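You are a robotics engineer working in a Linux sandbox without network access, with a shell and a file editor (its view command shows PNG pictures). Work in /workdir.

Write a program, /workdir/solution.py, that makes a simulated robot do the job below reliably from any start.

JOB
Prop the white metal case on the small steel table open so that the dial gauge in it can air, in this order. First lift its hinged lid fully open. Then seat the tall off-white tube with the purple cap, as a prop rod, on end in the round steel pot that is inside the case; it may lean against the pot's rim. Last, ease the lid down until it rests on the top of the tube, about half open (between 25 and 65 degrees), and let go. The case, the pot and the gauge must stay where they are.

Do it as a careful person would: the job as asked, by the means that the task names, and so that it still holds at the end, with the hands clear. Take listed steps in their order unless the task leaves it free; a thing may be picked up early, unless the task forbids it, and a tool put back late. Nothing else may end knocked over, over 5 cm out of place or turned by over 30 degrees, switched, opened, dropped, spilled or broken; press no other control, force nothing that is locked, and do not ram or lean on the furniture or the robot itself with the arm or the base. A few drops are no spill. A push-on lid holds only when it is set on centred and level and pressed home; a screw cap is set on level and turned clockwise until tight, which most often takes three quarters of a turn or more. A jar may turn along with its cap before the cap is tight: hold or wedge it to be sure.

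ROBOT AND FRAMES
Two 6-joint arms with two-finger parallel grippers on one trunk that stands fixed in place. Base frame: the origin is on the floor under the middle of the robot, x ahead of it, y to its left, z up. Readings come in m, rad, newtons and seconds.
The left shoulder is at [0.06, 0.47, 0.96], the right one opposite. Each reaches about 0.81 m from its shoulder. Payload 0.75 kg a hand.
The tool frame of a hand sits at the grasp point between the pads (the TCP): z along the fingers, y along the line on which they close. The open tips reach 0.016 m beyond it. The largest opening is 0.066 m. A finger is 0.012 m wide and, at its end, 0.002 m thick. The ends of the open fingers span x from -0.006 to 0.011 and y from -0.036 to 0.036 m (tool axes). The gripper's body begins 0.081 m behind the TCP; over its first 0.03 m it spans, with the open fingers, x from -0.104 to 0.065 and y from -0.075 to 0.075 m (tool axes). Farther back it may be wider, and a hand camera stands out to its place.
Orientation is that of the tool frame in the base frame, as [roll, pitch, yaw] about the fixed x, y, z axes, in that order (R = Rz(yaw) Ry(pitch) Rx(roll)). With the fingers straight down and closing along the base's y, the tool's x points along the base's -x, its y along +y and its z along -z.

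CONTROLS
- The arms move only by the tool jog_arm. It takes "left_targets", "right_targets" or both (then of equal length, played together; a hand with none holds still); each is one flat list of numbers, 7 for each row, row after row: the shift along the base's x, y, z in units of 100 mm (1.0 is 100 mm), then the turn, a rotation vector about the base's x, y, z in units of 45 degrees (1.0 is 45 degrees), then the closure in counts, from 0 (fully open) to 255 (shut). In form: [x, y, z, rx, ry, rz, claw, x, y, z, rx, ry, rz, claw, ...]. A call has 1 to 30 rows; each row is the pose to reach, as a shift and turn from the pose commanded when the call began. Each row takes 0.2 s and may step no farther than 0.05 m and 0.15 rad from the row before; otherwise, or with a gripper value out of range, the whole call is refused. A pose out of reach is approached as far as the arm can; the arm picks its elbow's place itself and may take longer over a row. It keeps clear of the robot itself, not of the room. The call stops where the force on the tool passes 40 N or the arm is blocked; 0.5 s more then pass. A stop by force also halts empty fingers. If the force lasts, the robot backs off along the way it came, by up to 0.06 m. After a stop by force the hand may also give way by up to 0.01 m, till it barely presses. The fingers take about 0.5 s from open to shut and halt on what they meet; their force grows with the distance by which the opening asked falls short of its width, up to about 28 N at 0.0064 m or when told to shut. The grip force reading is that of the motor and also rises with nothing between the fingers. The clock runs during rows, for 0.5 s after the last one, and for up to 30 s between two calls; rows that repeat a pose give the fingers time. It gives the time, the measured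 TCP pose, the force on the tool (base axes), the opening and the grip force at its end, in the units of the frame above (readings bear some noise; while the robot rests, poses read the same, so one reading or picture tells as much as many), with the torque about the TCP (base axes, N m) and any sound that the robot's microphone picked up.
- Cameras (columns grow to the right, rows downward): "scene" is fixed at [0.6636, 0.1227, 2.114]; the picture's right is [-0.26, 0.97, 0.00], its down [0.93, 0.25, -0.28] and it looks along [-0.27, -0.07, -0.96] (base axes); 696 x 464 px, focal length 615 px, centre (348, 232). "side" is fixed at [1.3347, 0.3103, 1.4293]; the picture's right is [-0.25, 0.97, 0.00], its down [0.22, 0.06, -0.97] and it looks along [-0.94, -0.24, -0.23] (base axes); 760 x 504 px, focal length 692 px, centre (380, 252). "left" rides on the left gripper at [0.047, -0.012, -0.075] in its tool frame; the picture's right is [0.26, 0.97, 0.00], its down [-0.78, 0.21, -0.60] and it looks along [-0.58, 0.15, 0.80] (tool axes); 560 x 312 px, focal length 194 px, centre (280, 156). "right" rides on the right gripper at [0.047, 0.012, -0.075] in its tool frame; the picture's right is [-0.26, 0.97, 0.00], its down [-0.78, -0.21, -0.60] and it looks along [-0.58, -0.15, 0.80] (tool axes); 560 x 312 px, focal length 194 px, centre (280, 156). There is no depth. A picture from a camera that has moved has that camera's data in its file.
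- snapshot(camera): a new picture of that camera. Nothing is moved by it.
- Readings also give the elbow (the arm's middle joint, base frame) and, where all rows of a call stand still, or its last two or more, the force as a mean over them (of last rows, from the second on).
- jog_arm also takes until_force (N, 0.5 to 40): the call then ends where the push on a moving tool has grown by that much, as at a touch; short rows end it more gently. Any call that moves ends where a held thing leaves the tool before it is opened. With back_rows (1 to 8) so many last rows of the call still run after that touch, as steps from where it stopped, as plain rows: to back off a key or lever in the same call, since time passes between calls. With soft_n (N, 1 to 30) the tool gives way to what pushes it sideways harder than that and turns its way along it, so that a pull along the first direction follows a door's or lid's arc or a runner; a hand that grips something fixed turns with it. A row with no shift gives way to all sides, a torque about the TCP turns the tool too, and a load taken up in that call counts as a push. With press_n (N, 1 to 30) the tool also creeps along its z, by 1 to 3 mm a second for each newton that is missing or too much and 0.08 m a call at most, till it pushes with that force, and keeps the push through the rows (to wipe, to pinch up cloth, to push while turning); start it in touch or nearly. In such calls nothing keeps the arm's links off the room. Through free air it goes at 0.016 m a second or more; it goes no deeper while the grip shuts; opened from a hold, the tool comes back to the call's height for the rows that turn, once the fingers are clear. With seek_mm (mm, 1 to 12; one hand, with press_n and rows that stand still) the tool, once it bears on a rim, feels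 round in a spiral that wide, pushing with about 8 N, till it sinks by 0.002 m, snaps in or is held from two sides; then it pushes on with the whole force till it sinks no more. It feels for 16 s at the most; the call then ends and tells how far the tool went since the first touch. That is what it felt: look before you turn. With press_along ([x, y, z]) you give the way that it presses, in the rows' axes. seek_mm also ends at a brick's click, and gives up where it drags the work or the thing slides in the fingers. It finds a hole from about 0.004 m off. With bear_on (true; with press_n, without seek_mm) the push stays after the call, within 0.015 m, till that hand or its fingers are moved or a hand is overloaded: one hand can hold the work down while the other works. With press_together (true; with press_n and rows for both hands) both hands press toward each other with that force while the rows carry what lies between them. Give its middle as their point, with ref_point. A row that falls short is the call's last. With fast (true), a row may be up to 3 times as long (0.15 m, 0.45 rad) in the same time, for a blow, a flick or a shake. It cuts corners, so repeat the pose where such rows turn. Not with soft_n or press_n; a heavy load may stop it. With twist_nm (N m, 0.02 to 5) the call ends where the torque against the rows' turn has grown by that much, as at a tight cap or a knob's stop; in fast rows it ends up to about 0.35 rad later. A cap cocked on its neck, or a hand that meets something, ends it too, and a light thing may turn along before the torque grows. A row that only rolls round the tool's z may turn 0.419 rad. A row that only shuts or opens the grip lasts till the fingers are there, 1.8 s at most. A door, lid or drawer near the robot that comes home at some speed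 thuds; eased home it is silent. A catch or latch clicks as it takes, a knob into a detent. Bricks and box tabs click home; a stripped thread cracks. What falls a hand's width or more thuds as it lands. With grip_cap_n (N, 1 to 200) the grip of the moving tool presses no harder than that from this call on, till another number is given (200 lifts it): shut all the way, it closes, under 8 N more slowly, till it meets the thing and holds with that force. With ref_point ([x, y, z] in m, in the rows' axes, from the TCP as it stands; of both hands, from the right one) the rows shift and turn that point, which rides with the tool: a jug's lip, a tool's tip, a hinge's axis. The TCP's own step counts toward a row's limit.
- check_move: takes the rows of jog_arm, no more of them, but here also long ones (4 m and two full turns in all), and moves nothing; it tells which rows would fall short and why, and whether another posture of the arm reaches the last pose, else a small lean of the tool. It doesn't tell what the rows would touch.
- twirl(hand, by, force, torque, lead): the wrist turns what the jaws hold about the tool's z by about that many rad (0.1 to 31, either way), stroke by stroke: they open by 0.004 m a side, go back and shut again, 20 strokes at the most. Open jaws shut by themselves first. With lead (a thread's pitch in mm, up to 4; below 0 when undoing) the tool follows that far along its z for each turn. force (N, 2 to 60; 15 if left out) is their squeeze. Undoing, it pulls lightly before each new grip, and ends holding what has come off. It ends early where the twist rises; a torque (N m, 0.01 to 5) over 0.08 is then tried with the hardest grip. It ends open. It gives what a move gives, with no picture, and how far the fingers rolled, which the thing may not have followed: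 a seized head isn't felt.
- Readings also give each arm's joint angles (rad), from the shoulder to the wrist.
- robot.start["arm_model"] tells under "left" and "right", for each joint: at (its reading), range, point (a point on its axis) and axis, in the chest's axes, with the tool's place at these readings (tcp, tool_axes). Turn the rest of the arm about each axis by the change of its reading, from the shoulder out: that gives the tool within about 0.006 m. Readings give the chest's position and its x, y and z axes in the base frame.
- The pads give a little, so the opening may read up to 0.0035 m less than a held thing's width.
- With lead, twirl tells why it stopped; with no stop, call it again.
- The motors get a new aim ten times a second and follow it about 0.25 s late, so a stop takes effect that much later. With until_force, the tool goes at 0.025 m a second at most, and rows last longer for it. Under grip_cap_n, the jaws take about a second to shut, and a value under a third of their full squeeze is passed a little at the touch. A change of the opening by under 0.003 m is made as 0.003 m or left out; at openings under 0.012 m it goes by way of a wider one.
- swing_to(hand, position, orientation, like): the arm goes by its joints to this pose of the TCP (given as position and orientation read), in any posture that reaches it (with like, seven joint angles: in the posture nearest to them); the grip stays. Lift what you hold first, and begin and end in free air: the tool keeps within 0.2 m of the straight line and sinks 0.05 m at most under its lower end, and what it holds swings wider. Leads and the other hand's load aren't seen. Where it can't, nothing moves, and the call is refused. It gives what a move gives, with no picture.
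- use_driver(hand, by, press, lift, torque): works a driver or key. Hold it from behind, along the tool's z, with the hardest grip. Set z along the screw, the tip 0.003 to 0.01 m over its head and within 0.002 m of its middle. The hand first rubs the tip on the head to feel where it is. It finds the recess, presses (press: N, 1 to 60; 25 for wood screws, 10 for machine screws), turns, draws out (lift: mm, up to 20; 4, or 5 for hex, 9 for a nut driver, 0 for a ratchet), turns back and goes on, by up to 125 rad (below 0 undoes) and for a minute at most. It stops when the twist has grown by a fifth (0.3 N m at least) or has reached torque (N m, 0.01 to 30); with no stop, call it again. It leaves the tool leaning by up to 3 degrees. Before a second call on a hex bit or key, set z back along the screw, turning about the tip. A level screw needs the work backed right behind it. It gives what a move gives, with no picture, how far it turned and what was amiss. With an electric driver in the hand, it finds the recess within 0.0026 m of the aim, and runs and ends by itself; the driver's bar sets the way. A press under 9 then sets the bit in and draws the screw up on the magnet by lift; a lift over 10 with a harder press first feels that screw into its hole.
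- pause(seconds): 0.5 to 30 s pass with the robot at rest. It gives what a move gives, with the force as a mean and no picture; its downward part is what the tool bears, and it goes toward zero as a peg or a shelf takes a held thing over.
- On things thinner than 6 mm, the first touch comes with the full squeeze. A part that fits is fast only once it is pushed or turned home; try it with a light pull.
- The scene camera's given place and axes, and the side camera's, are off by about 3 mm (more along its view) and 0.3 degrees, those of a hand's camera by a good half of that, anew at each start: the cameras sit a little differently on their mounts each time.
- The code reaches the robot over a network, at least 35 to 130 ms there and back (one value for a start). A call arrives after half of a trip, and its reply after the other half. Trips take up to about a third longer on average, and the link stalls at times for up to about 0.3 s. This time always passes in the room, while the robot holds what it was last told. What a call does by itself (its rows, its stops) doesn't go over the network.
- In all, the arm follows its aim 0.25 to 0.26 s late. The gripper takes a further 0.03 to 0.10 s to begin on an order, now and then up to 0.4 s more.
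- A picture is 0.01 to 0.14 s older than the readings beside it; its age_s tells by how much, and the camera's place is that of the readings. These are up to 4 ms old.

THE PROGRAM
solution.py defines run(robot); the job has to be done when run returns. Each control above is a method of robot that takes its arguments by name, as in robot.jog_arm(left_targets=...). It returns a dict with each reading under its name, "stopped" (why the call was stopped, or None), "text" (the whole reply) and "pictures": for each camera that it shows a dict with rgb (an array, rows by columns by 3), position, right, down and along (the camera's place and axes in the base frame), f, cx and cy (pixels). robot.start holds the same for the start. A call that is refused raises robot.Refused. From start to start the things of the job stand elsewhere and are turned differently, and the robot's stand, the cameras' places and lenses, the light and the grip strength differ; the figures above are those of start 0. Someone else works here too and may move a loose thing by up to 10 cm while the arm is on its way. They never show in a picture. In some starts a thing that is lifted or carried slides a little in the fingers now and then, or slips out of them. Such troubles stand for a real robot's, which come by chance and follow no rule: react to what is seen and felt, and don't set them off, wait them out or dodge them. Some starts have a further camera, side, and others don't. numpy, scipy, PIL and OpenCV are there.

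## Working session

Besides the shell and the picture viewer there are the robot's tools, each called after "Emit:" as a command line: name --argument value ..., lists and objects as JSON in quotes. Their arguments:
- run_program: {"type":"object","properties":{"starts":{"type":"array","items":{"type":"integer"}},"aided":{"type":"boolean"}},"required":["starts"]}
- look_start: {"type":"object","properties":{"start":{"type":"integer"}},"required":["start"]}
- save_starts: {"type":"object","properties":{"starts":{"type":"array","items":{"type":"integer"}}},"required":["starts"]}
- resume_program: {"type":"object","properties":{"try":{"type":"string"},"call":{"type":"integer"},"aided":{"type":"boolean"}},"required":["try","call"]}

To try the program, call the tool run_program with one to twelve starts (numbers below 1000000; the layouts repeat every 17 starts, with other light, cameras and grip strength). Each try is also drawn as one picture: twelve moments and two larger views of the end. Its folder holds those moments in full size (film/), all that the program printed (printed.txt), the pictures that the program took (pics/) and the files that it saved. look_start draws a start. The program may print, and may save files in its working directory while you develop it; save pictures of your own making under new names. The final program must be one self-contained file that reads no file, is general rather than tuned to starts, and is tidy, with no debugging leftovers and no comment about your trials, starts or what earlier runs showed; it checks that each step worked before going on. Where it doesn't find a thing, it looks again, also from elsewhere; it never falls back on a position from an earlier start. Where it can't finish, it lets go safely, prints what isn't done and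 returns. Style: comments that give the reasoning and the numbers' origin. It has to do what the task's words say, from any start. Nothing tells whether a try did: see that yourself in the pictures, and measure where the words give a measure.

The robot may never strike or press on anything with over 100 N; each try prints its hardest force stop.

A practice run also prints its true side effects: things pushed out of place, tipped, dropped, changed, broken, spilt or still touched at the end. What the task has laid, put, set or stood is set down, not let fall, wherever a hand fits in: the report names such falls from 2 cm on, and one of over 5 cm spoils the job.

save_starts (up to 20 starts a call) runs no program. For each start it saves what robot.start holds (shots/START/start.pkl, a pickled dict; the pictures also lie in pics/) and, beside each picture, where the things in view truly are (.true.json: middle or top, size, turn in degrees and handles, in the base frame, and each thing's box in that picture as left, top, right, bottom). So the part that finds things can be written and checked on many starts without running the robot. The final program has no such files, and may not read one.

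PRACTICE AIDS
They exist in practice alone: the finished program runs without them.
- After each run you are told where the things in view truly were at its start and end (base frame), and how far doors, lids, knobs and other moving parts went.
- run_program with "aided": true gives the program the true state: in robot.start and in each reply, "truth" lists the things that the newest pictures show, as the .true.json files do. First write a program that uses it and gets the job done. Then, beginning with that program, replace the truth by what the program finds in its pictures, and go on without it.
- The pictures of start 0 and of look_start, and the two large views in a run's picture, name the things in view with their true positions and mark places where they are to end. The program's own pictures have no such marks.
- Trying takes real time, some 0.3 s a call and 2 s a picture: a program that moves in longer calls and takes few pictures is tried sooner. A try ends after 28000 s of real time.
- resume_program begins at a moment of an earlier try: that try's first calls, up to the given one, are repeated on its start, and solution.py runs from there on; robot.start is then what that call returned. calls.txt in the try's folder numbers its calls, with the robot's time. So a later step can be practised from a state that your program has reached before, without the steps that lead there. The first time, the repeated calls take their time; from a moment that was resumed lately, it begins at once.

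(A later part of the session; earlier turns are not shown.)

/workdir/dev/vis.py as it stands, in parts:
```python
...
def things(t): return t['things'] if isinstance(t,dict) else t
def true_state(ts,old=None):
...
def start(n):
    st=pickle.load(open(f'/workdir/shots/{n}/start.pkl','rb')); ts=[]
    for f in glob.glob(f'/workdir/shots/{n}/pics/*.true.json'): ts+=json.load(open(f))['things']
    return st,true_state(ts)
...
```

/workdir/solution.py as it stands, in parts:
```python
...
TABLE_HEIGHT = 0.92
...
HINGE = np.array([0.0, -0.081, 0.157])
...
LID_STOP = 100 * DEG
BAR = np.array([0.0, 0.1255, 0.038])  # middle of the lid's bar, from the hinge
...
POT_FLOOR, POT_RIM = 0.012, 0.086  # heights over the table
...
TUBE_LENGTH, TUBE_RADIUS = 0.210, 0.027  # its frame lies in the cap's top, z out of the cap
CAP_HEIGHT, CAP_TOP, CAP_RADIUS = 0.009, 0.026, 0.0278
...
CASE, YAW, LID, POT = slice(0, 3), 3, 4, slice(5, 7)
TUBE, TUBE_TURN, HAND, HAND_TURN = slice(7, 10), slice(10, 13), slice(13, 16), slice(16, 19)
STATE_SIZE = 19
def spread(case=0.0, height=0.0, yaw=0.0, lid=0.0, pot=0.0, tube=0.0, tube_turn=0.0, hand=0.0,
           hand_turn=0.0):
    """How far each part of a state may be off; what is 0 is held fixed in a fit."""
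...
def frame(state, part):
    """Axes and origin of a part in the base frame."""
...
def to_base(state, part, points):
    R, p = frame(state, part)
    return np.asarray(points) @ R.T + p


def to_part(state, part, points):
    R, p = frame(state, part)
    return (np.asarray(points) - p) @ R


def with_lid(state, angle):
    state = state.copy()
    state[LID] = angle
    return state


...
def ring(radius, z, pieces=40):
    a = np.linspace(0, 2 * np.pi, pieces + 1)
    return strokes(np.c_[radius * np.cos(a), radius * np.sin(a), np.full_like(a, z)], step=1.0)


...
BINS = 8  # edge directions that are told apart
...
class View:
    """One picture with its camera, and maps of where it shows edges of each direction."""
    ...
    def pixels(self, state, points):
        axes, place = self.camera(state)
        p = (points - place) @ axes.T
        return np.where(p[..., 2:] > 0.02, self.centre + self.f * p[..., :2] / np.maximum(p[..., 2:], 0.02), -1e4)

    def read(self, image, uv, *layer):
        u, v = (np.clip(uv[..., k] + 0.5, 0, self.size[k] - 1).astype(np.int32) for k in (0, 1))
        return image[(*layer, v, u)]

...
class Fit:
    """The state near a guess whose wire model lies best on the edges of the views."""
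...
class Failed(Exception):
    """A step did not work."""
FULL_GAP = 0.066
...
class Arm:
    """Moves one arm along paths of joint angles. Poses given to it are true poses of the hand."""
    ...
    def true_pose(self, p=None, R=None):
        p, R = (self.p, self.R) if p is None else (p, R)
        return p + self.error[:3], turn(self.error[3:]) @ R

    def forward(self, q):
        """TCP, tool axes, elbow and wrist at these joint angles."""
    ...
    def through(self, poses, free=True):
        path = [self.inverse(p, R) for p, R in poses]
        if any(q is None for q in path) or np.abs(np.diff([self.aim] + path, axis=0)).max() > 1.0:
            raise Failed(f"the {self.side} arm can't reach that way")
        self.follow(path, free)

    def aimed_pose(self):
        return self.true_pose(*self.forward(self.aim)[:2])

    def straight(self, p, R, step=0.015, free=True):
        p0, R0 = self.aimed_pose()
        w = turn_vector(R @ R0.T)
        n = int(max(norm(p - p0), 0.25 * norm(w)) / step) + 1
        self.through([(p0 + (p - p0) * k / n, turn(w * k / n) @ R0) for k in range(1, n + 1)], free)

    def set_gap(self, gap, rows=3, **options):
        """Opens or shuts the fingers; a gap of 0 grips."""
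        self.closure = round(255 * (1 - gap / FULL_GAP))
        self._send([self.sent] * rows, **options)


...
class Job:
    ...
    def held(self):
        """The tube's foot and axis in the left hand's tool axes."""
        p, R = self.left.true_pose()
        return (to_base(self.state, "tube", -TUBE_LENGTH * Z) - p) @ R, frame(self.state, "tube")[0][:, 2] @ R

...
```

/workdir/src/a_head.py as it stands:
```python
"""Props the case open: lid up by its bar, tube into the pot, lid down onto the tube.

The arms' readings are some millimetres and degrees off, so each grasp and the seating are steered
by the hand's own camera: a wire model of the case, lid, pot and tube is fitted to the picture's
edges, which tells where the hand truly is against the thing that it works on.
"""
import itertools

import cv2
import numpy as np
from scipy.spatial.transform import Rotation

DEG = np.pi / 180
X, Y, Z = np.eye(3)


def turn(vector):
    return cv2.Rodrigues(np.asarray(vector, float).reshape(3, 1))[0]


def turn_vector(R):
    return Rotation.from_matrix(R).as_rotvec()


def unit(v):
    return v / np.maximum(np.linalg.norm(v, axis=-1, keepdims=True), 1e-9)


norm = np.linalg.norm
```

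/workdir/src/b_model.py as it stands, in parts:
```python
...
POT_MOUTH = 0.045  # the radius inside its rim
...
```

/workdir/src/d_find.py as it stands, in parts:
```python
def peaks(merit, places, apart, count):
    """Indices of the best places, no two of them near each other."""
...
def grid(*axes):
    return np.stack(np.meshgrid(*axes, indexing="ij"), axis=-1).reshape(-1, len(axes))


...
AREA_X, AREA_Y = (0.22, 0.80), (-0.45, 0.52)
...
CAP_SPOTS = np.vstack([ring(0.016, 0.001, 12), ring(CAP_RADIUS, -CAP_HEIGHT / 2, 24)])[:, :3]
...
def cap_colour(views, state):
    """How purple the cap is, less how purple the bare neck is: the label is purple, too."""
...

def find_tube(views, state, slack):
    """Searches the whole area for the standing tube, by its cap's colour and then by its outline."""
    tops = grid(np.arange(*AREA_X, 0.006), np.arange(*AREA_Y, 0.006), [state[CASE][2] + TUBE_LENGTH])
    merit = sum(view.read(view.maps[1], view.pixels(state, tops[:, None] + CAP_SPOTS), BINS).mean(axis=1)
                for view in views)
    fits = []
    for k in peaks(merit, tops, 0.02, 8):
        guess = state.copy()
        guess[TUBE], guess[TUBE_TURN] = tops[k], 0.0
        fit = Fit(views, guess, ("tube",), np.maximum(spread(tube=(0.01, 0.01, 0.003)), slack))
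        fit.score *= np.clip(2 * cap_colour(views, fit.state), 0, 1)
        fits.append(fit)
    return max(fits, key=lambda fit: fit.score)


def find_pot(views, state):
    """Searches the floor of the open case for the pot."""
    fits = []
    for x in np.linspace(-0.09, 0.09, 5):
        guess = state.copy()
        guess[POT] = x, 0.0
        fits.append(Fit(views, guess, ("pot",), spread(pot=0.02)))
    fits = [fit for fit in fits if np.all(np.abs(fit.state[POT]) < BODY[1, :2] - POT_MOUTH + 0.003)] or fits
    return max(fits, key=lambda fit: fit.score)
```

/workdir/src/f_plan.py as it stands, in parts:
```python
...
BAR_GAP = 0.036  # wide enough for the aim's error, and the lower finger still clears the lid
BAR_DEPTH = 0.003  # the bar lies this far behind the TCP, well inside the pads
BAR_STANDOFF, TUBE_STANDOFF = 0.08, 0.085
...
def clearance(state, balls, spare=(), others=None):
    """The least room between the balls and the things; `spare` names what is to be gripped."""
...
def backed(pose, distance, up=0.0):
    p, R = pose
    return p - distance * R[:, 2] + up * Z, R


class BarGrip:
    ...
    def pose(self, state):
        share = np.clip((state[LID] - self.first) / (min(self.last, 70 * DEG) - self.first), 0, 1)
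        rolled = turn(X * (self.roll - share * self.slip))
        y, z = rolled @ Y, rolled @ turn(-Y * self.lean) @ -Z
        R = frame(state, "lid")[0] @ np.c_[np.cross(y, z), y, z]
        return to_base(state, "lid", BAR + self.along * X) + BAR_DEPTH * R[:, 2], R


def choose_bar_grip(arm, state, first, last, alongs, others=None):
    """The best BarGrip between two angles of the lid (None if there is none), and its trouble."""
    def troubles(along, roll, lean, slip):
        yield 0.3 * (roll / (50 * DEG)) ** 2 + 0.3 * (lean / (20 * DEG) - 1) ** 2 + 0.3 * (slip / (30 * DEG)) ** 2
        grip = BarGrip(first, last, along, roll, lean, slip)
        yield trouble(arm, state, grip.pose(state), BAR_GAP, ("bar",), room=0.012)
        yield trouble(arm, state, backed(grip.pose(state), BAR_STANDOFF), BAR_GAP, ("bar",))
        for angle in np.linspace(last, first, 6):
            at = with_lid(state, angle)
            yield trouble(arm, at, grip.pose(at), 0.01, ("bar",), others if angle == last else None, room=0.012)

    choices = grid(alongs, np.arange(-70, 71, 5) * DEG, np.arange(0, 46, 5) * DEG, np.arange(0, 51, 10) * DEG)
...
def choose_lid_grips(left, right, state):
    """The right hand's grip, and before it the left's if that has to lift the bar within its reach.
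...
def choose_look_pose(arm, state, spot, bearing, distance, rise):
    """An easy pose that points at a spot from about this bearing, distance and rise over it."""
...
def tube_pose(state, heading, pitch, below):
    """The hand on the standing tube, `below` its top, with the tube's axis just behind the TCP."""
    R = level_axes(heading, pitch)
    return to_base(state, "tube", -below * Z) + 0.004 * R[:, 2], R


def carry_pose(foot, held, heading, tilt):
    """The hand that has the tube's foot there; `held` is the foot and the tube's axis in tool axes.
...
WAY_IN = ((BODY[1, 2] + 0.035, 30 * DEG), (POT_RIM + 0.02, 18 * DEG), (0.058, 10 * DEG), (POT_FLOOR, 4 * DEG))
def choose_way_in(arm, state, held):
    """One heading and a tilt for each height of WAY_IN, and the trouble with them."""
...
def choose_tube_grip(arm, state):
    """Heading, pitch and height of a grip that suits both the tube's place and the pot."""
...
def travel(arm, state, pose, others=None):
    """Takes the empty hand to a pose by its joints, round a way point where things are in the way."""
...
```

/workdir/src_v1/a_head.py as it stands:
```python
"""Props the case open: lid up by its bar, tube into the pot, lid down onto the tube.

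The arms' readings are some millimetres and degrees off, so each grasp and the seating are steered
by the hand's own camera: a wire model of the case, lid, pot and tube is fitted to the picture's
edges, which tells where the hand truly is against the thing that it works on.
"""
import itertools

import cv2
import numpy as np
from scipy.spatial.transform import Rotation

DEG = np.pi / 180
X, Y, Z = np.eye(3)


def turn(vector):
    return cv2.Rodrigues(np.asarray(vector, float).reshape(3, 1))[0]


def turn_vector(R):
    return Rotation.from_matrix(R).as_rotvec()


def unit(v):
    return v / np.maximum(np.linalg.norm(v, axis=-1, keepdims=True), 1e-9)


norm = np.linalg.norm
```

```bash
cd /workdir; cat > src/g_job.py <<'E'
# ------------------------------------------------------------------------------------------------
# The job
# ------------------------------------------------------------------------------------------------
# Shares of a model's edges that must be found. True fits reach 0.55 to 0.85, but in an overexposed
# picture only 0.25; such a find is just a lead, which a hand's camera confirms from close by.
GOOD, FAINT = 0.45, 0.2
BAR_IN_GRIP = (0.004, 0.014)  # gaps that the fingers read on the bar and on the tube
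TUBE_IN_GRIP = (0.046, 0.058)
PROPPED = (25 * DEG, 65 * DEG)
# The lid pushes the tube's top away from the hinge; a foot on that side of the pot keeps it steep.
FOOT_SHIFT = 0.004
# Spots in the area that the left hand looks at when a thing is missing, and from which bearing.
LOOKOUTS = ((0.48, 0.14, -45 * DEG), (0.40, 0.22, -85 * DEG), (0.52, 0.30, -15 * DEG), (0.48, -0.06, -60 * DEG))
ATTEMPTS = 8


class Job:
    def __init__(self, robot):
        self.robot = robot
        self.left, self.right = Arm(robot, "left"), Arm(robot, "right")
        self.fixed_cameras = [c for c in ("scene", "side") if c in robot.start["pictures"]]
        self.lookouts = itertools.cycle(LOOKOUTS)
        self.state = np.zeros(STATE_SIZE)
        self.state[CASE] = self.state[TUBE] = 9.0, 0.0, TABLE_HEIGHT  # far off until they are found
        self.grips = {}  # the BarGrip of each arm that holds the lid
        self.held = None  # while the left hand has the tube: its foot and axis in tool axes
        self.picked_at = None  # and the pose in which it was taken
        self.lid_moved = self.lid_opened = self.pot_found = False

    def other(self, arm):
        return self.left if arm is self.right else self.right

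    def go(self, arm, pose):
        other = self.other(arm)
        travel(arm, self.state, pose, other.balls(other.q, other.gap))

    # -- Looking ---------------------------------------------------------------------------------

    def view(self, camera):
        carrier = {"left": self.left, "right": self.right}.get(camera)
        balls = np.vstack([arm.balls(arm.q, arm.gap) for arm in (self.left, self.right) if arm is not carrier])
        return View(self.robot.snapshot(camera=camera)["pictures"][camera], carrier, balls)

    def guess(self, arm):
        return np.concatenate([self.state[:HAND.start], arm.error])

    def believe(self, arm, state):
        self.state, arm.error = state, state[HAND.start:].copy()

    def case_parts(self):
        return ("body", "lid", "pot") if self.pot_found else ("body", "lid")

    def refine(self, arm, views, parts=None, **free):
        """Adopts the best fit near the state, or else in a wider range; tells if there was one."""
        for wider in (1.0, 2.5):
            fit = Fit(views, self.guess(arm), parts or self.case_parts(), wider * spread(**free))
            if fit.score > GOOD:
                self.believe(arm, fit.state)
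                return True
        return False

    def look(self, arm, parts=None, **free):
        """Takes a picture with a hand, in which the parts have to be found."""
        view = self.view(arm.side)
        if not self.refine(arm, [view], parts, **free):
            raise Failed(f"the {arm.side} hand doesn't see the {(parts or ('case',))[0]} where it was")
        return view

    def survey(self, from_lookout):
        """Finds the case and the tube anew, and leaves the left hand at its post."""
        views, slack = [], spread()
        if from_lookout:
            x, y, bearing = next(self.lookouts)
            self.go(self.left, choose_look_pose(self.left, self.state, np.array([x, y, TABLE_HEIGHT + 0.12]),
                                                bearing, 0.2, 0.25))
            views, slack = [self.view("left")], spread(hand=0.008, hand_turn=3)
        views += [self.view(camera) for camera in self.fixed_cameras]
        lids = [0.0]
        if self.lid_moved:
            lids = [self.state[LID]] if self.grips else [0.0, np.mean(PROPPED), LID_STOP]
            slack += spread(lid=6)
        case = find_case(views, self.guess(self.left), lids, slack)
        if case.score < FAINT:
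            raise Failed("the case is not to be seen")
        self.believe(self.left, case.state)
        tube = find_tube(views, self.state, self.pot_found)
        if tube.score < FAINT:
            raise Failed("the tube is not to be seen")
        self.state = tube.state
        self.take_post()

    def take_post(self):
        """Puts the left hand where it sees the case's inside and the lid from its end."""
        spot = self.state[CASE] + 0.24 * Z
        self.go(self.left, choose_look_pose(self.left, self.state, spot, self.state[YAW] - 55 * DEG, 0.23, 0.11))
        self.look(self.left, hand=0.008, hand_turn=3, lid=4 if self.lid_moved else 0)

    def watch(self):
        """The left hand rests at its post, so whatever changed in its picture is the lid or the case."""
        return self.look(self.left, case=0.005, yaw=1.5, lid=5)

    def watch_tube(self, view):
        if not self.refine(self.left, [view], ("tube",), tube=(0.008, 0.008, 0.002), tube_turn=(4, 4, 0)):
            raise Failed("the tube is not to be seen in the pot")
        if not self.tube_seated():
            raise Failed("the tube doesn't stand in the pot")

    # -- The lid ---------------------------------------------------------------------------------

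    def reach_for_bar(self, arm, grip):
        arm.set_gap(BAR_GAP, rows=1)
        self.go(arm, backed(grip.pose(with_lid(self.state, max(self.state[LID], grip.first))), BAR_STANDOFF))
        self.look(arm, hand=0.008, hand_turn=3)

    def grasp_bar(self, arm, grip):
        arm.straight(*backed(grip.pose(self.state), 0.035))
        # From so near, the other hand may hide too much; then the look from farther off stands.
        self.refine(arm, [self.view(arm.side)], hand=0.003, hand_turn=1)
        arm.straight(*grip.pose(self.state), step=0.008)
        arm.set_gap(0, rows=4)
        self.grips[arm], self.lid_moved = grip, True
        self.check_bar(arm)

    def check_bar(self, arm):
        if not BAR_IN_GRIP[0] < arm.gap < BAR_IN_GRIP[1]:
            del self.grips[arm]
            raise Failed(f"the bar is not in the {arm.side} hand")

    def swing_lid(self, arm, angle, step=2.5 * DEG, keep_lead=False):
        """Turns the lid to an angle. Friction in a stretched arm can read as a push and stop it:
        then it goes on more slowly."""
        def bearing(pose):
            _, y, z = to_part(self.state, "body", backed(pose, BAR_DEPTH)[0]) - HINGE
            return np.arctan2(z, y)

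        for tries_left in (2, 1, 0):
            before = bearing(arm.true_pose())
            lead = bearing(arm.aimed_pose()) - before
            last = angle + lead * keep_lead
            try:
                arm.through(self.grips[arm].arc(self.state, arm.true_pose()[0], lead, last, step), free=False)
                return
            except Stopped:
                if not tries_left:
                    raise
                step /= 2
            finally:
                self.state[LID] += bearing(arm.true_pose()) - before
                self.check_bar(arm)

    def release_bar(self, arm):
        """Stops pushing, opens, and draws the fingers straight off the bar."""
        pose = arm.true_pose()
        arm.through([pose], free=False)
        arm.set_gap(BAR_GAP)
        del self.grips[arm]
        arm.straight(*backed(pose, BAR_STANDOFF), step=0.01)

    def take_lid(self):
        left, right = self.left, self.right
        lift, grip = choose_lid_grips(left, right, self.state)
        self.reach_for_bar(right, grip)
        if lift:
            self.reach_for_bar(left, lift)
            self.grasp_bar(left, lift)
            self.swing_lid(left, lift.last, step=1.25 * DEG)
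            self.refine(right, [self.view("right")], lid=2, case=0.001)
        self.grasp_bar(right, grip)
        if lift:
            self.release_bar(left)
            self.take_post()

    def open_lid(self):
        """Opens in stages, each from what the left hand saw; slowly at first, where the arm is stretched."""
        for angle, step in np.array([(35, 1.25), (65, 2.5), (88, 2.5)]) * DEG:
            if self.state[LID] < angle - 8 * DEG:
                self.swing_lid(self.right, angle, step)
                self.watch()
        for _ in range(3):
            self.swing_lid(self.right, LID_STOP, step=1.5 * DEG)
            self.watch()
            if self.state[LID] > LID_STOP - 2.5 * DEG:
                self.lid_opened = True
                return
        raise Failed("the lid doesn't open fully")

    def touch_angle(self):
        """The lid's angle at which its underside meets the tube's cap."""
        cap = to_base(self.state, "tube", ring(CAP_TOP, 0.0)[:, :3])
        _, y, z = (to_part(self.state, "body", cap) - HINGE).T
        return np.max(np.arctan2(z, y) + np.arcsin(np.minimum(0.028 / np.hypot(y, z), 1)))

    def tube_leans_on_rim(self):
        axis = frame(self.state, "tube")[0][:, 2] @ frame(self.state, "pot")[0]
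        at_rim = self.foot() + axis * (POT_RIM - POT_FLOOR) / axis[2]
        return at_rim[1] > 0 and norm(at_rim[:2]) + TUBE_RADIUS > POT_MOUTH - 0.005

    def lower_lid(self):
        """The lid first tips the tube against the rim. It rests once it no longer follows the hand."""
        for angle in (80 * DEG, self.touch_angle() + 6 * DEG):
            if self.state[LID] > angle + 3 * DEG:
                self.swing_lid(self.right, angle)
                self.watch()
        stalls = 0
        while stalls < (1 if self.tube_leans_on_rim() else 2):
            before = self.state[LID]
            if before < PROPPED[0]:
                raise Failed("the tube doesn't bear the lid")
            self.swing_lid(self.right, before - 3.5 * DEG, step=0.7 * DEG, keep_lead=True)
            self.watch_tube(self.watch())
            stalls = stalls + 1 if self.state[LID] > before - 1.5 * DEG else 0
        if self.state[LID] > self.touch_angle() + 4 * DEG:
            raise Failed("the lid stopped short of the tube")
        self.release_bar(self.right)
        self.robot.pause(seconds=3)
        self.watch_tube(self.watch())

    # -- The tube --------------------------------------------------------------------------------

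    def foot(self):
        """The middle of the tube's lower end, in the pot's frame."""
        return to_part(self.state, "pot", to_base(self.state, "tube", -TUBE_LENGTH * Z))

    def tube_seated(self):
        foot = self.foot()
        return self.pot_found and self.held is None and norm(foot[:2]) < 0.022 and foot[2] < POT_FLOOR + 0.018

    def locate_pot(self):
        """From its post the hand sees only the far rim; the scene camera may see the floor, too.
        If that isn't enough, the hand looks in from above."""
        for from_above in (False, True):
            views = [] if from_above else [self.view("scene")]
            if from_above:
                spot = self.state[CASE] + 0.15 * Z
                self.go(self.left, choose_look_pose(self.left, self.state, spot, self.state[YAW] - 70 * DEG, 0.1, 0.18))
            views.append(self.view("left"))
            slack = spread(case=0.003, height=0.002, yaw=0.5, lid=2, hand=0.005, hand_turn=1.5)
            pot = find_pot(views, Fit(views, self.guess(self.left), ("body", "lid"), slack).state)
            if pot.score > GOOD:
                self.state[POT], self.pot_found = pot.state[POT], True
                return
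        raise Failed("the pot is not to be seen")

    def grasp_tube(self):
        left = self.left
        grip, _ = choose_tube_grip(left, self.state)
        if grip is None:
            raise Failed("the tube is out of reach")
        left.set_gap(FULL_GAP, rows=1)
        self.go(left, backed(tube_pose(self.state, *grip), TUBE_STANDOFF, up=0.02))
        for standoff, slack in ((0.05, 1.0), (0.0, 0.4)):
            view = self.view("left")
            self.refine(left, [view], hand=0.004 * slack, hand_turn=1.5 * slack)
            if not self.refine(left, [view], ("tube",), tube=(0.008 * slack, 0.008 * slack, 0.002)):
                raise Failed("the tube is no longer where it was")
            left.straight(*backed(tube_pose(self.state, *grip), standoff), step=0.01)
        left.set_gap(0, rows=4)
        self.picked_at = left.true_pose()
        self.note_hold()
        self.check_tube()

    def check_tube(self):
        if not TUBE_IN_GRIP[0] < self.left.gap < TUBE_IN_GRIP[1]:
            self.held, self.left.sag = None, np.zeros(7)
            raise Failed("the tube is not in the left hand")

    def note_hold(self):
        p, R = self.left.true_pose()
        self.held = (to_base(self.state, "tube", -TUBE_LENGTH * Z) - p) @ R, frame(self.state, "tube")[0][:, 2] @ R

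    def move_tube_with_hand(self):
        p, R = self.left.true_pose()
        foot, axis = p + R @ self.held[0], R @ self.held[1]
        self.state[TUBE] = foot + TUBE_LENGTH * axis
        self.state[TUBE_TURN] = unit(np.cross(Z, axis)) * np.arccos(np.clip(axis[2], -1, 1))

    def look_holding(self):
        """Measures anew how the tube lies in the hand, for it may slide, and where the hand is."""
        self.check_tube()
        self.move_tube_with_hand()
        view = self.look(self.left, ("tube",), tube=(0.004, 0.004, 0.008), tube_turn=(3, 3, 0))
        self.note_hold()
        self.refine(self.left, [view], hand=0.003, hand_turn=1.0)
        self.move_tube_with_hand()

    def raise_tube(self):
        """Lifts the tube straight up till its foot clears the case's wall, and notes how the arm sags."""
        left = self.left
        self.move_tube_with_hand()
        p, R = left.true_pose()
        left.straight(p + (WAY_IN[0][0] + 0.008 - self.foot()[2]) * Z, R, free=False)
        left.sag += np.clip(left.aim - left.q, -0.05, 0.05)
        self.look_holding()

    def carry(self, height, heading, tilt, **how):
        """Brings the tube's foot to a height over the pot; gives how far from there it got."""
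        aim = np.array([0.0, FOOT_SHIFT, height])
        self.left.straight(*carry_pose(to_base(self.state, "pot", aim), self.held, heading, tilt), **how)
        self.look_holding()
        return self.foot() - aim

    def seat_tube(self):
        self.raise_tube()
        heading, tilts, _ = choose_way_in(self.left, self.state, self.held)
        if heading is None:
            raise Failed("the pot is out of reach")
        over_wall, over_rim, inside, standing = [(height, heading, tilt) for (height, _), tilt in zip(WAY_IN, tilts)]
        self.carry(*over_wall)
        # The mouth leaves 18 mm round the tube, and the camera may be 5 mm off.
        if not any(norm(self.carry(*over_rim)[:2]) < 0.004 + 0.001 * k for k in range(5)):
            raise Failed("the tube's foot doesn't get over the pot")
        if self.carry(*inside, step=0.006, free=False)[2] > 0.016:
            raise Failed("the tube's foot caught on the pot")
        # Aiming under the floor makes the floor take the weight off the soft arm.
        for under in (0.008, 0.014, 0.02):
            self.carry(POT_FLOOR - under, *standing[1:], step=0.004, free=False)
            if self.foot()[2] < POT_FLOOR + 0.006:
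                break
        else:
            raise Failed("the tube doesn't go down to the pot's floor")
        self.release_tube()
        self.state[TUBE] += (POT_FLOOR - self.foot()[2]) * Z
        self.take_post()
        self.watch_tube(self.watch())

    def release_tube(self):
        left = self.left
        pose = left.true_pose()
        left.sag, self.held = np.zeros(7), None
        left.through([pose], free=False)
        left.set_gap(FULL_GAP, rows=4)
        left.straight(*backed(pose, TUBE_STANDOFF, up=0.01), step=0.01)

    # -- The whole -------------------------------------------------------------------------------

    def propped(self):
        angle = self.state[LID]
        return (self.lid_opened and self.tube_seated() and not self.grips and PROPPED[0] < angle < PROPPED[1]
                and abs(angle - self.touch_angle()) < 6 * DEG)

    def work(self, again):
        """Does what is still to do, from whatever state an earlier attempt has left."""
        if again:
            self.tidy_hands()
        if self.held is None:
            self.survey(from_lookout=again)
            if self.propped():
                return
        if self.right not in self.grips:
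            if self.held is not None:
                self.put_tube_back()
                self.take_post()
            self.take_lid()
        if not self.tube_seated():
            if self.held is None:
                self.open_lid()
                self.locate_pot()
                self.grasp_tube()
            self.seat_tube()
        self.lower_lid()
        if not self.propped():
            raise Failed("the lid doesn't rest on the tube about half open")

    def tidy_hands(self):
        """After a failure: the left hand gives up the lid, and empty hands open and draw back."""
        if self.left in self.grips:
            self.put_lid_down(self.left)
        if self.held is not None:
            with contextlib.suppress(Failed):
                self.check_tube()
        for arm in (self.left, self.right):
            if arm not in self.grips and not (arm is self.left and self.held is not None):
                withdraw(arm, self.state)

    def put_tube_back(self):
        self.raise_tube()
        p, R = self.picked_at
        self.left.straight(p + WAY_IN[0][0] * Z, R)
        self.left.straight(p - 0.005 * Z, R, step=0.008, free=False)
        self.move_tube_with_hand()
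        self.release_tube()

    def put_lid_down(self, arm):
        """Lets go of the lid where it can't fall: wide open, on the tube, shut, or in the other hand."""
        if self.state[LID] < 90 * DEG and self.other(arm) not in self.grips:
            if self.tube_seated():
                self.swing_lid(arm, LID_STOP - 2 * DEG)
            else:
                self.swing_lid(arm, -1 * DEG, step=1.25 * DEG)
        self.release_bar(arm)

    def give_up(self):
        steps = [self.put_tube_back] * (self.held is not None)
        steps += [functools.partial(self.put_lid_down, arm) for arm in self.grips] + [self.tidy_hands]
        for step in steps:
            with contextlib.suppress(Failed, self.robot.Refused):
                step()
        to_do = ["the lid doesn't rest on the tube"]
        to_do += ["the tube doesn't stand in the pot"] * (not self.tube_seated())
        to_do += ["the lid was not opened fully"] * (not self.lid_opened)
        print("Not done: " + "; ".join(to_do[::-1]) + ".")


def run(robot):
    job = Job(robot)
    for attempt in range(ATTEMPTS):
        try:
            job.work(again=attempt > 0)
            print(f"Done: the lid rests on the tube at {job.state[LID] / DEG:.0f} degrees.")
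            return
        except (Failed, robot.Refused) as trouble_met:
            print(f"Attempt {attempt + 1} ended: {trouble_met}.")
    job.give_up()
E
python - <<'E'
def sub(f,a,b,n=1):
    s=open(f).read(); assert s.count(a)>=1,(f,a); open(f,'w').write(s.replace(a,b) if n==0 else s.replace(a,b,n))
sub('src/a_head.py','import itertools\n','import contextlib\nimport functools\nimport itertools\n')
f='src/f_plan.py'
sub(f,'''        return to_base(state, "lid", BAR + self.along * X) + BAR_DEPTH * R[:, 2], R
''','''        return to_base(state, "lid", BAR + self.along * X) + BAR_DEPTH * R[:, 2], R

    def arc(self, state, tcp, lead, last, step):
        """Poses up to a last angle, for a hand that is at `tcp` and commanded `lead` ahead of the lid."""
        offset, first, poses = tcp - self.pose(state)[0], state[LID] + lead, []
        for angle in np.linspace(first, last, int(abs(last - first) / step) + 2)[1:]:
            at = with_lid(state, angle)
            p, R = self.pose(at)
            # Over the top of the arc the hand bears down a little (6 mm is about 2.5 N):
            # were it to pull up instead, the case would lift and slide.
            down = np.interp(angle, [35 * DEG, 60 * DEG], [0, 0.006])
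            poses.append((p + offset - down * (frame(at, "lid")[0] @ unit(BAR)), R))
        return poses
''')
open(f,'a').write('''def withdraw(arm, state):
    """Opens an empty hand and draws it back along its fingers until it is clear of the things."""
    if arm.gap < BAR_GAP - 0.005 or arm.closure == 255:
        arm.set_gap(FULL_GAP if arm.gap > BAR_GAP else BAR_GAP)
    for _ in range(3):
        if clearance(state, arm.balls(arm.q, arm.gap)) < 0.045:
            arm.straight(*backed(arm.true_pose(), 0.035, up=0.005), step=0.01)


''')
f='src/d_find.py'
s=open(f).read()
a=s.index('def find_tube'); b=s.index('def find_pot')
s=s[:a]+'''def find_tube(views, state, pot_found):
    """Searches the whole area for the standing tube, by its cap's colour and then by its outline."""
    tops = grid(np.arange(*AREA_X, 0.006), np.arange(*AREA_Y, 0.006), [state[CASE][2] + TUBE_LENGTH])
    merit = sum(view.read(view.maps[1], view.pixels(state, tops[:, None] + CAP_SPOTS), BINS).mean(axis=1)
                for view in views)
    guesses = [(tops[k], np.zeros(3), spread(tube=(0.01, 0.01, 0.003))) for k in peaks(merit, tops, 0.02, 8)]
    if pot_found:
        for lean in [np.zeros(3)] + [10 * DEG * turn(Z * a) @ X for a in np.arange(6) * np.pi / 3]:
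            top = to_base(state, "pot", POT_FLOOR * Z) + TUBE_LENGTH * turn(lean) @ Z
            guesses.append((top, lean, spread(tube=(0.01, 0.01, 0.003), tube_turn=(4, 4, 0))))
    fits = []
    for top, lean, sigma in guesses:
        guess = state.copy()
        guess[TUBE], guess[TUBE_TURN] = top, lean
        fit = Fit(views, guess, ("tube",), sigma)
        fit.score *= np.clip(2 * cap_colour(views, fit.state), 0, 1)
        fits.append(fit)
    return max(fits, key=lambda fit: fit.score)


'''+s[b:]
open(f,'w').write(s)
E
cat > dev/hook.py <<'E'


# ======== development wrapper ========
import pickle, time, traceback, sys
np.set_printoptions(precision=4, suppress=True, linewidth=200)
_LOG = []; _TRUE = {}; _run = run; _JOB = []
def _who():
    f = sys._getframe(2); names = []
    while f:
        if 'self' in f.f_locals and isinstance(f.f_locals['self'], Job) and f.f_code.co_name not in ('look', 'refine', 'believe', 'view', 'go'): names.append(f.f_code.co_name)
        f = f.f_back
    return names[0] if names else ''
class _Spy:
    def __init__(s, robot): s._r = robot; s.start = robot.start; s.Refused = robot.Refused; s._t(robot.start); s.n = 0
    def _t(s, r):
        t = r.get('truth'); t = t['things'] if isinstance(t, dict) else t
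        for x in t or []:
            if 'centre' in x: _TRUE[x['name']] = x
    def __getattr__(s, name):
        def call(**kw):
            r = getattr(s._r, name)(**kw); s.n += 1
            if name == 'snapshot': s._t(r)
            extra = [l for l in r['text'].split('\n') if not l.startswith(('left_', 'right_', 'chest', 'time', 'taken')) and 'allow a turn' not in l and 'stops so far' not in l]
            if name != 'snapshot' and (extra or r['stopped']): print('  TEXT', s.n, _who(), r['stopped'], extra)
            return r
        return call
def _i(v, k=1000): return '[' + ' '.join('%d' % round(x * k) for x in v) + ']'
def _truth():
    out = ''
    if 'gauge case lid' in _TRUE:
        x = _TRUE['gauge case lid']; _TRUE.setdefault('p0', np.array(x['pivot']))
        out += 'lid %.1f piv %s' % (x['now'], _i(np.array(x['pivot']) - _TRUE['p0']))
        if 'oil pot' in _TRUE and 'grease cartridge' in _TRUE:
            t = _TRUE['grease cartridge']; d = np.array(t['centre']) - _TRUE['oil pot']['centre'] - [0, 0, 0.071]
            if norm(d[:2]) < 0.06: out += ' mid %s tilt %s' % (_i(d), t['tilt'])
    return out
def _note(f, views, side):
    job = _JOB[0]; s = f.state; arm = getattr(job, side); who = _who(); sg = f.sigma
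    _LOG.append(dict(who=who, pics=[v._args for v in views], side=side, guess=f.guess.copy(), state=s.copy(), parts=f.parts, sigma=sg, truth=dict(_TRUE), n=job.robot.n, score=f.score))
    txt = '%3d %s %s %.2f' % (job.robot.n, who[:10], side[0], f.score)
    if sg[HAND].any(): txt += ' e%s%s' % (_i(s[HAND]), _i(s[HAND_TURN], 1 / DEG))
    if sg[LID]: txt += ' LID %.1f' % (s[LID] / DEG)
    if sg[0]: txt += ' d%s' % _i((s - f.guess)[:2])
    if sg[POT].any(): txt += ' POT%s' % _i(s[POT])
    if sg[TUBE].any():
        d = to_part(s, 'pot', to_base(s, 'tube', -0.105 * Z)) - [0, 0, 0.117]
        txt += ' mid%s foot%s tilt%s' % (_i(d), _i(to_part(s, 'pot', to_base(s, 'tube', -0.21 * Z))), _i(s[TUBE_TURN][:2], 1 / DEG)) if norm(d[:2]) < 0.06 and job.pot_found else ' dt%s' % _i((s - f.guess)[TUBE])
        if 'grease cartridge' in _TRUE and norm(d[:2]) > 0.06: txt += ' terr%s' % _i(to_base(s, 'tube', -0.105 * Z) - _TRUE['grease cartridge']['centre'])
    a = job.right if who == 'watch' else arm
    txt += ' %sm%s g%.1f' % (a.side[0], _i(a.p - a.forward(a.aim)[0]), a.gap * 1000)
    print(txt, '|', _truth())
_fi = Fit.__init__
def _fi2(self, views, *a, **k):
    _fi(self, views, *a, **k)
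    if sys._getframe(1).f_code.co_name in ('refine', 'locate_pot'): _note(self, views, next((v._args[1].side for v in views if v._args[1]), 'left'))
Fit.__init__ = _fi2
def _wrap(fn):
    def g(views, *a, **k):
        f = fn(views, *a, **k); _note(f, views, 'left'); return f
    return g
find_case, find_tube, find_pot = _wrap(find_case), _wrap(find_tube), _wrap(find_pot)
_vi = View.__init__
def _vi2(self, picture, arm=None, balls=np.zeros((0, 4))):
    import types
    _vi(self, picture, arm, balls); self._args = (picture, arm and types.SimpleNamespace(p=arm.p, R=arm.R, gap=arm.gap, side=arm.side), balls)
View.__init__ = _vi2
_ji = Job.__init__
def _ji2(self, robot): _ji(self, robot); _JOB.append(self)
Job.__init__ = _ji2
def run(robot):
    t = time.time()
    try: _run(_Spy(robot))
    except Exception: print(traceback.format_exc()[-900:])
    pickle.dump(_LOG, open('log.pkl', 'wb')); print('real time %.0f' % (time.time() - t)); print(' ' * 2500)
E
cat >> dev/vis.py <<'E'
def views(e): return [View(*a) for a in e['pics']]
def tstate(e): return true_state([v for k,v in e['truth'].items() if k!='p0'])
E
sh dev/build.sh; python -m pyflakes solution.py 2>/dev/null | head
```

```text
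(no output)
```

Emit:
run_program --starts '[10,12,16,15]' --aided true

```text
start 10: the program ran to its end; ended at 113 s after 68 calls; force stops 0; side effects: none; picture: runs/012_start10/film.png
truly, at the start (base frame, m): gauge case lid middle [0.51, 0.045, 1.063], turned to -0.0 degrees (shut 0.0, open 100.0); grease cartridge middle [0.437, 0.287, 1.025], turned -120.0 degrees; bronze bush middle [0.65, 0.344, 0.94], turned 90.0 degrees
truly, at the end (base frame, m): gauge case lid middle [0.519, 0.041, 1.121], turned to 42.9 degrees (shut 0.0, open 100.0); grease cartridge middle [0.451, 0.099, 1.04], turned -122.0 degrees; gauge case middle [0.519, 0.065, 0.982], turned 180.0 degrees; oil pot middle [0.451, 0.075, 0.967], turned 92.0 degrees; dial indicator middle [0.602, 0.052, 0.936], turned 90.0 degrees; bronze bush middle [0.65, 0.344, 0.94], turned 90.0 degrees
truly, parts that move: gauge case lid turns from 0 (shut) to 100 (open) degrees: -0 at the start, -0 to 100 on the way, 42.9 at the end

start 12: the program ran to its end; ended at 139 s after 76 calls; force stops 0; side effects: grease cartridge is still touched; picture: runs/012_start12/film.png
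truly, at the start (base frame, m): gauge case lid middle [0.491, 0.101, 1.063], turned to -0.0 degrees (shut 0.0, open 100.0); grease cartridge middle [0.373, 0.346, 1.025], turned 101.0 degrees; bronze bush middle [0.631, 0.4, 0.94], turned 90.0 degrees
truly, at the end (base frame, m): gauge case lid middle [0.505, 0.031, 1.159], turned to 94.1 degrees (shut 0.0, open 100.0); grease cartridge middle [0.378, 0.359, 1.159], turned 101.0 degrees; gauge case middle [0.506, 0.115, 0.982], turned 180.0 degrees; oil pot middle [0.436, 0.122, 0.966], turned 90.0 degrees; dial indicator middle [0.588, 0.102, 0.936], turned 90.0 degrees; bronze bush middle [0.631, 0.4, 0.94], turned 90.0 degrees
truly, parts that move: gauge case lid turns from 0 (shut) to 100 (open) degrees: -0 at the start, -0 to 100 on the way, 94.1 at the end

start 16: the program ran to its end; ended at 144 s after 79 calls; force stops 0; side effects: none; picture: runs/012_start16/film.png
truly, at the start (base frame, m): gauge case lid middle [0.543, 0.051, 1.063], turned to -0.0 degrees (shut 0.0, open 100.0); grease cartridge middle [0.577, 0.273, 1.025], turned 116.0 degrees
truly, at the end (base frame, m): gauge case lid middle [0.546, 0.04, 1.121], turned to 42.6 degrees (shut 0.0, open 100.0); grease cartridge middle [0.472, 0.098, 1.04], turned 92.0 degrees; gauge case middle [0.546, 0.063, 0.982], turned 179.0 degrees; oil pot middle [0.475, 0.074, 0.967], turned 87.0 degrees; dial indicator middle [0.628, 0.049, 0.936], turned 89.0 degrees
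truly, parts that move: gauge case lid turns from 0 (shut) to 100 (open) degrees: -0 at the start, -0 to 100 on the way, 42.6 at the end

start 15: the program ran to its end; ended at 74 s after 42 calls; force stops 3, the hardest at 40 N; side effects: grease cartridge is still touched; picture: runs/012_start15/film.png
truly, at the start (base frame, m): gauge case lid middle [0.51, -0.167, 1.063], turned to -0.0 degrees (shut 0.0, open 100.0); grease cartridge middle [0.535, -0.004, 1.025], turned -64.0 degrees; oil pot middle [0.44, -0.148, 0.966], turned 90.0 degrees; gauge case middle [0.51, -0.155, 0.982], turned -180.0 degrees
truly, at the end (base frame, m): gauge case lid middle [0.51, -0.247, 1.159], turned to 100.0 degrees (shut 0.0, open 100.0); grease cartridge middle [0.532, -0.045, 1.156], turned -71.0 degrees; oil pot top [0.441, -0.147, 0.932], turned 89.0 degrees; gauge case middle [0.511, -0.155, 0.982], turned 179.0 degrees; oil pot middle [0.441, -0.147, 0.966], turned 89.0 degrees; dial indicator middle [0.593, -0.168, 0.936], turned 89.0 degrees; bronze bush middle [0.65, 0.132, 0.94], turned 90.0 degrees
truly, parts that move: gauge case lid turns from 0 (shut) to 100 (open) degrees: -0 at the start, -0 to 100 on the way, 100 at the end
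```

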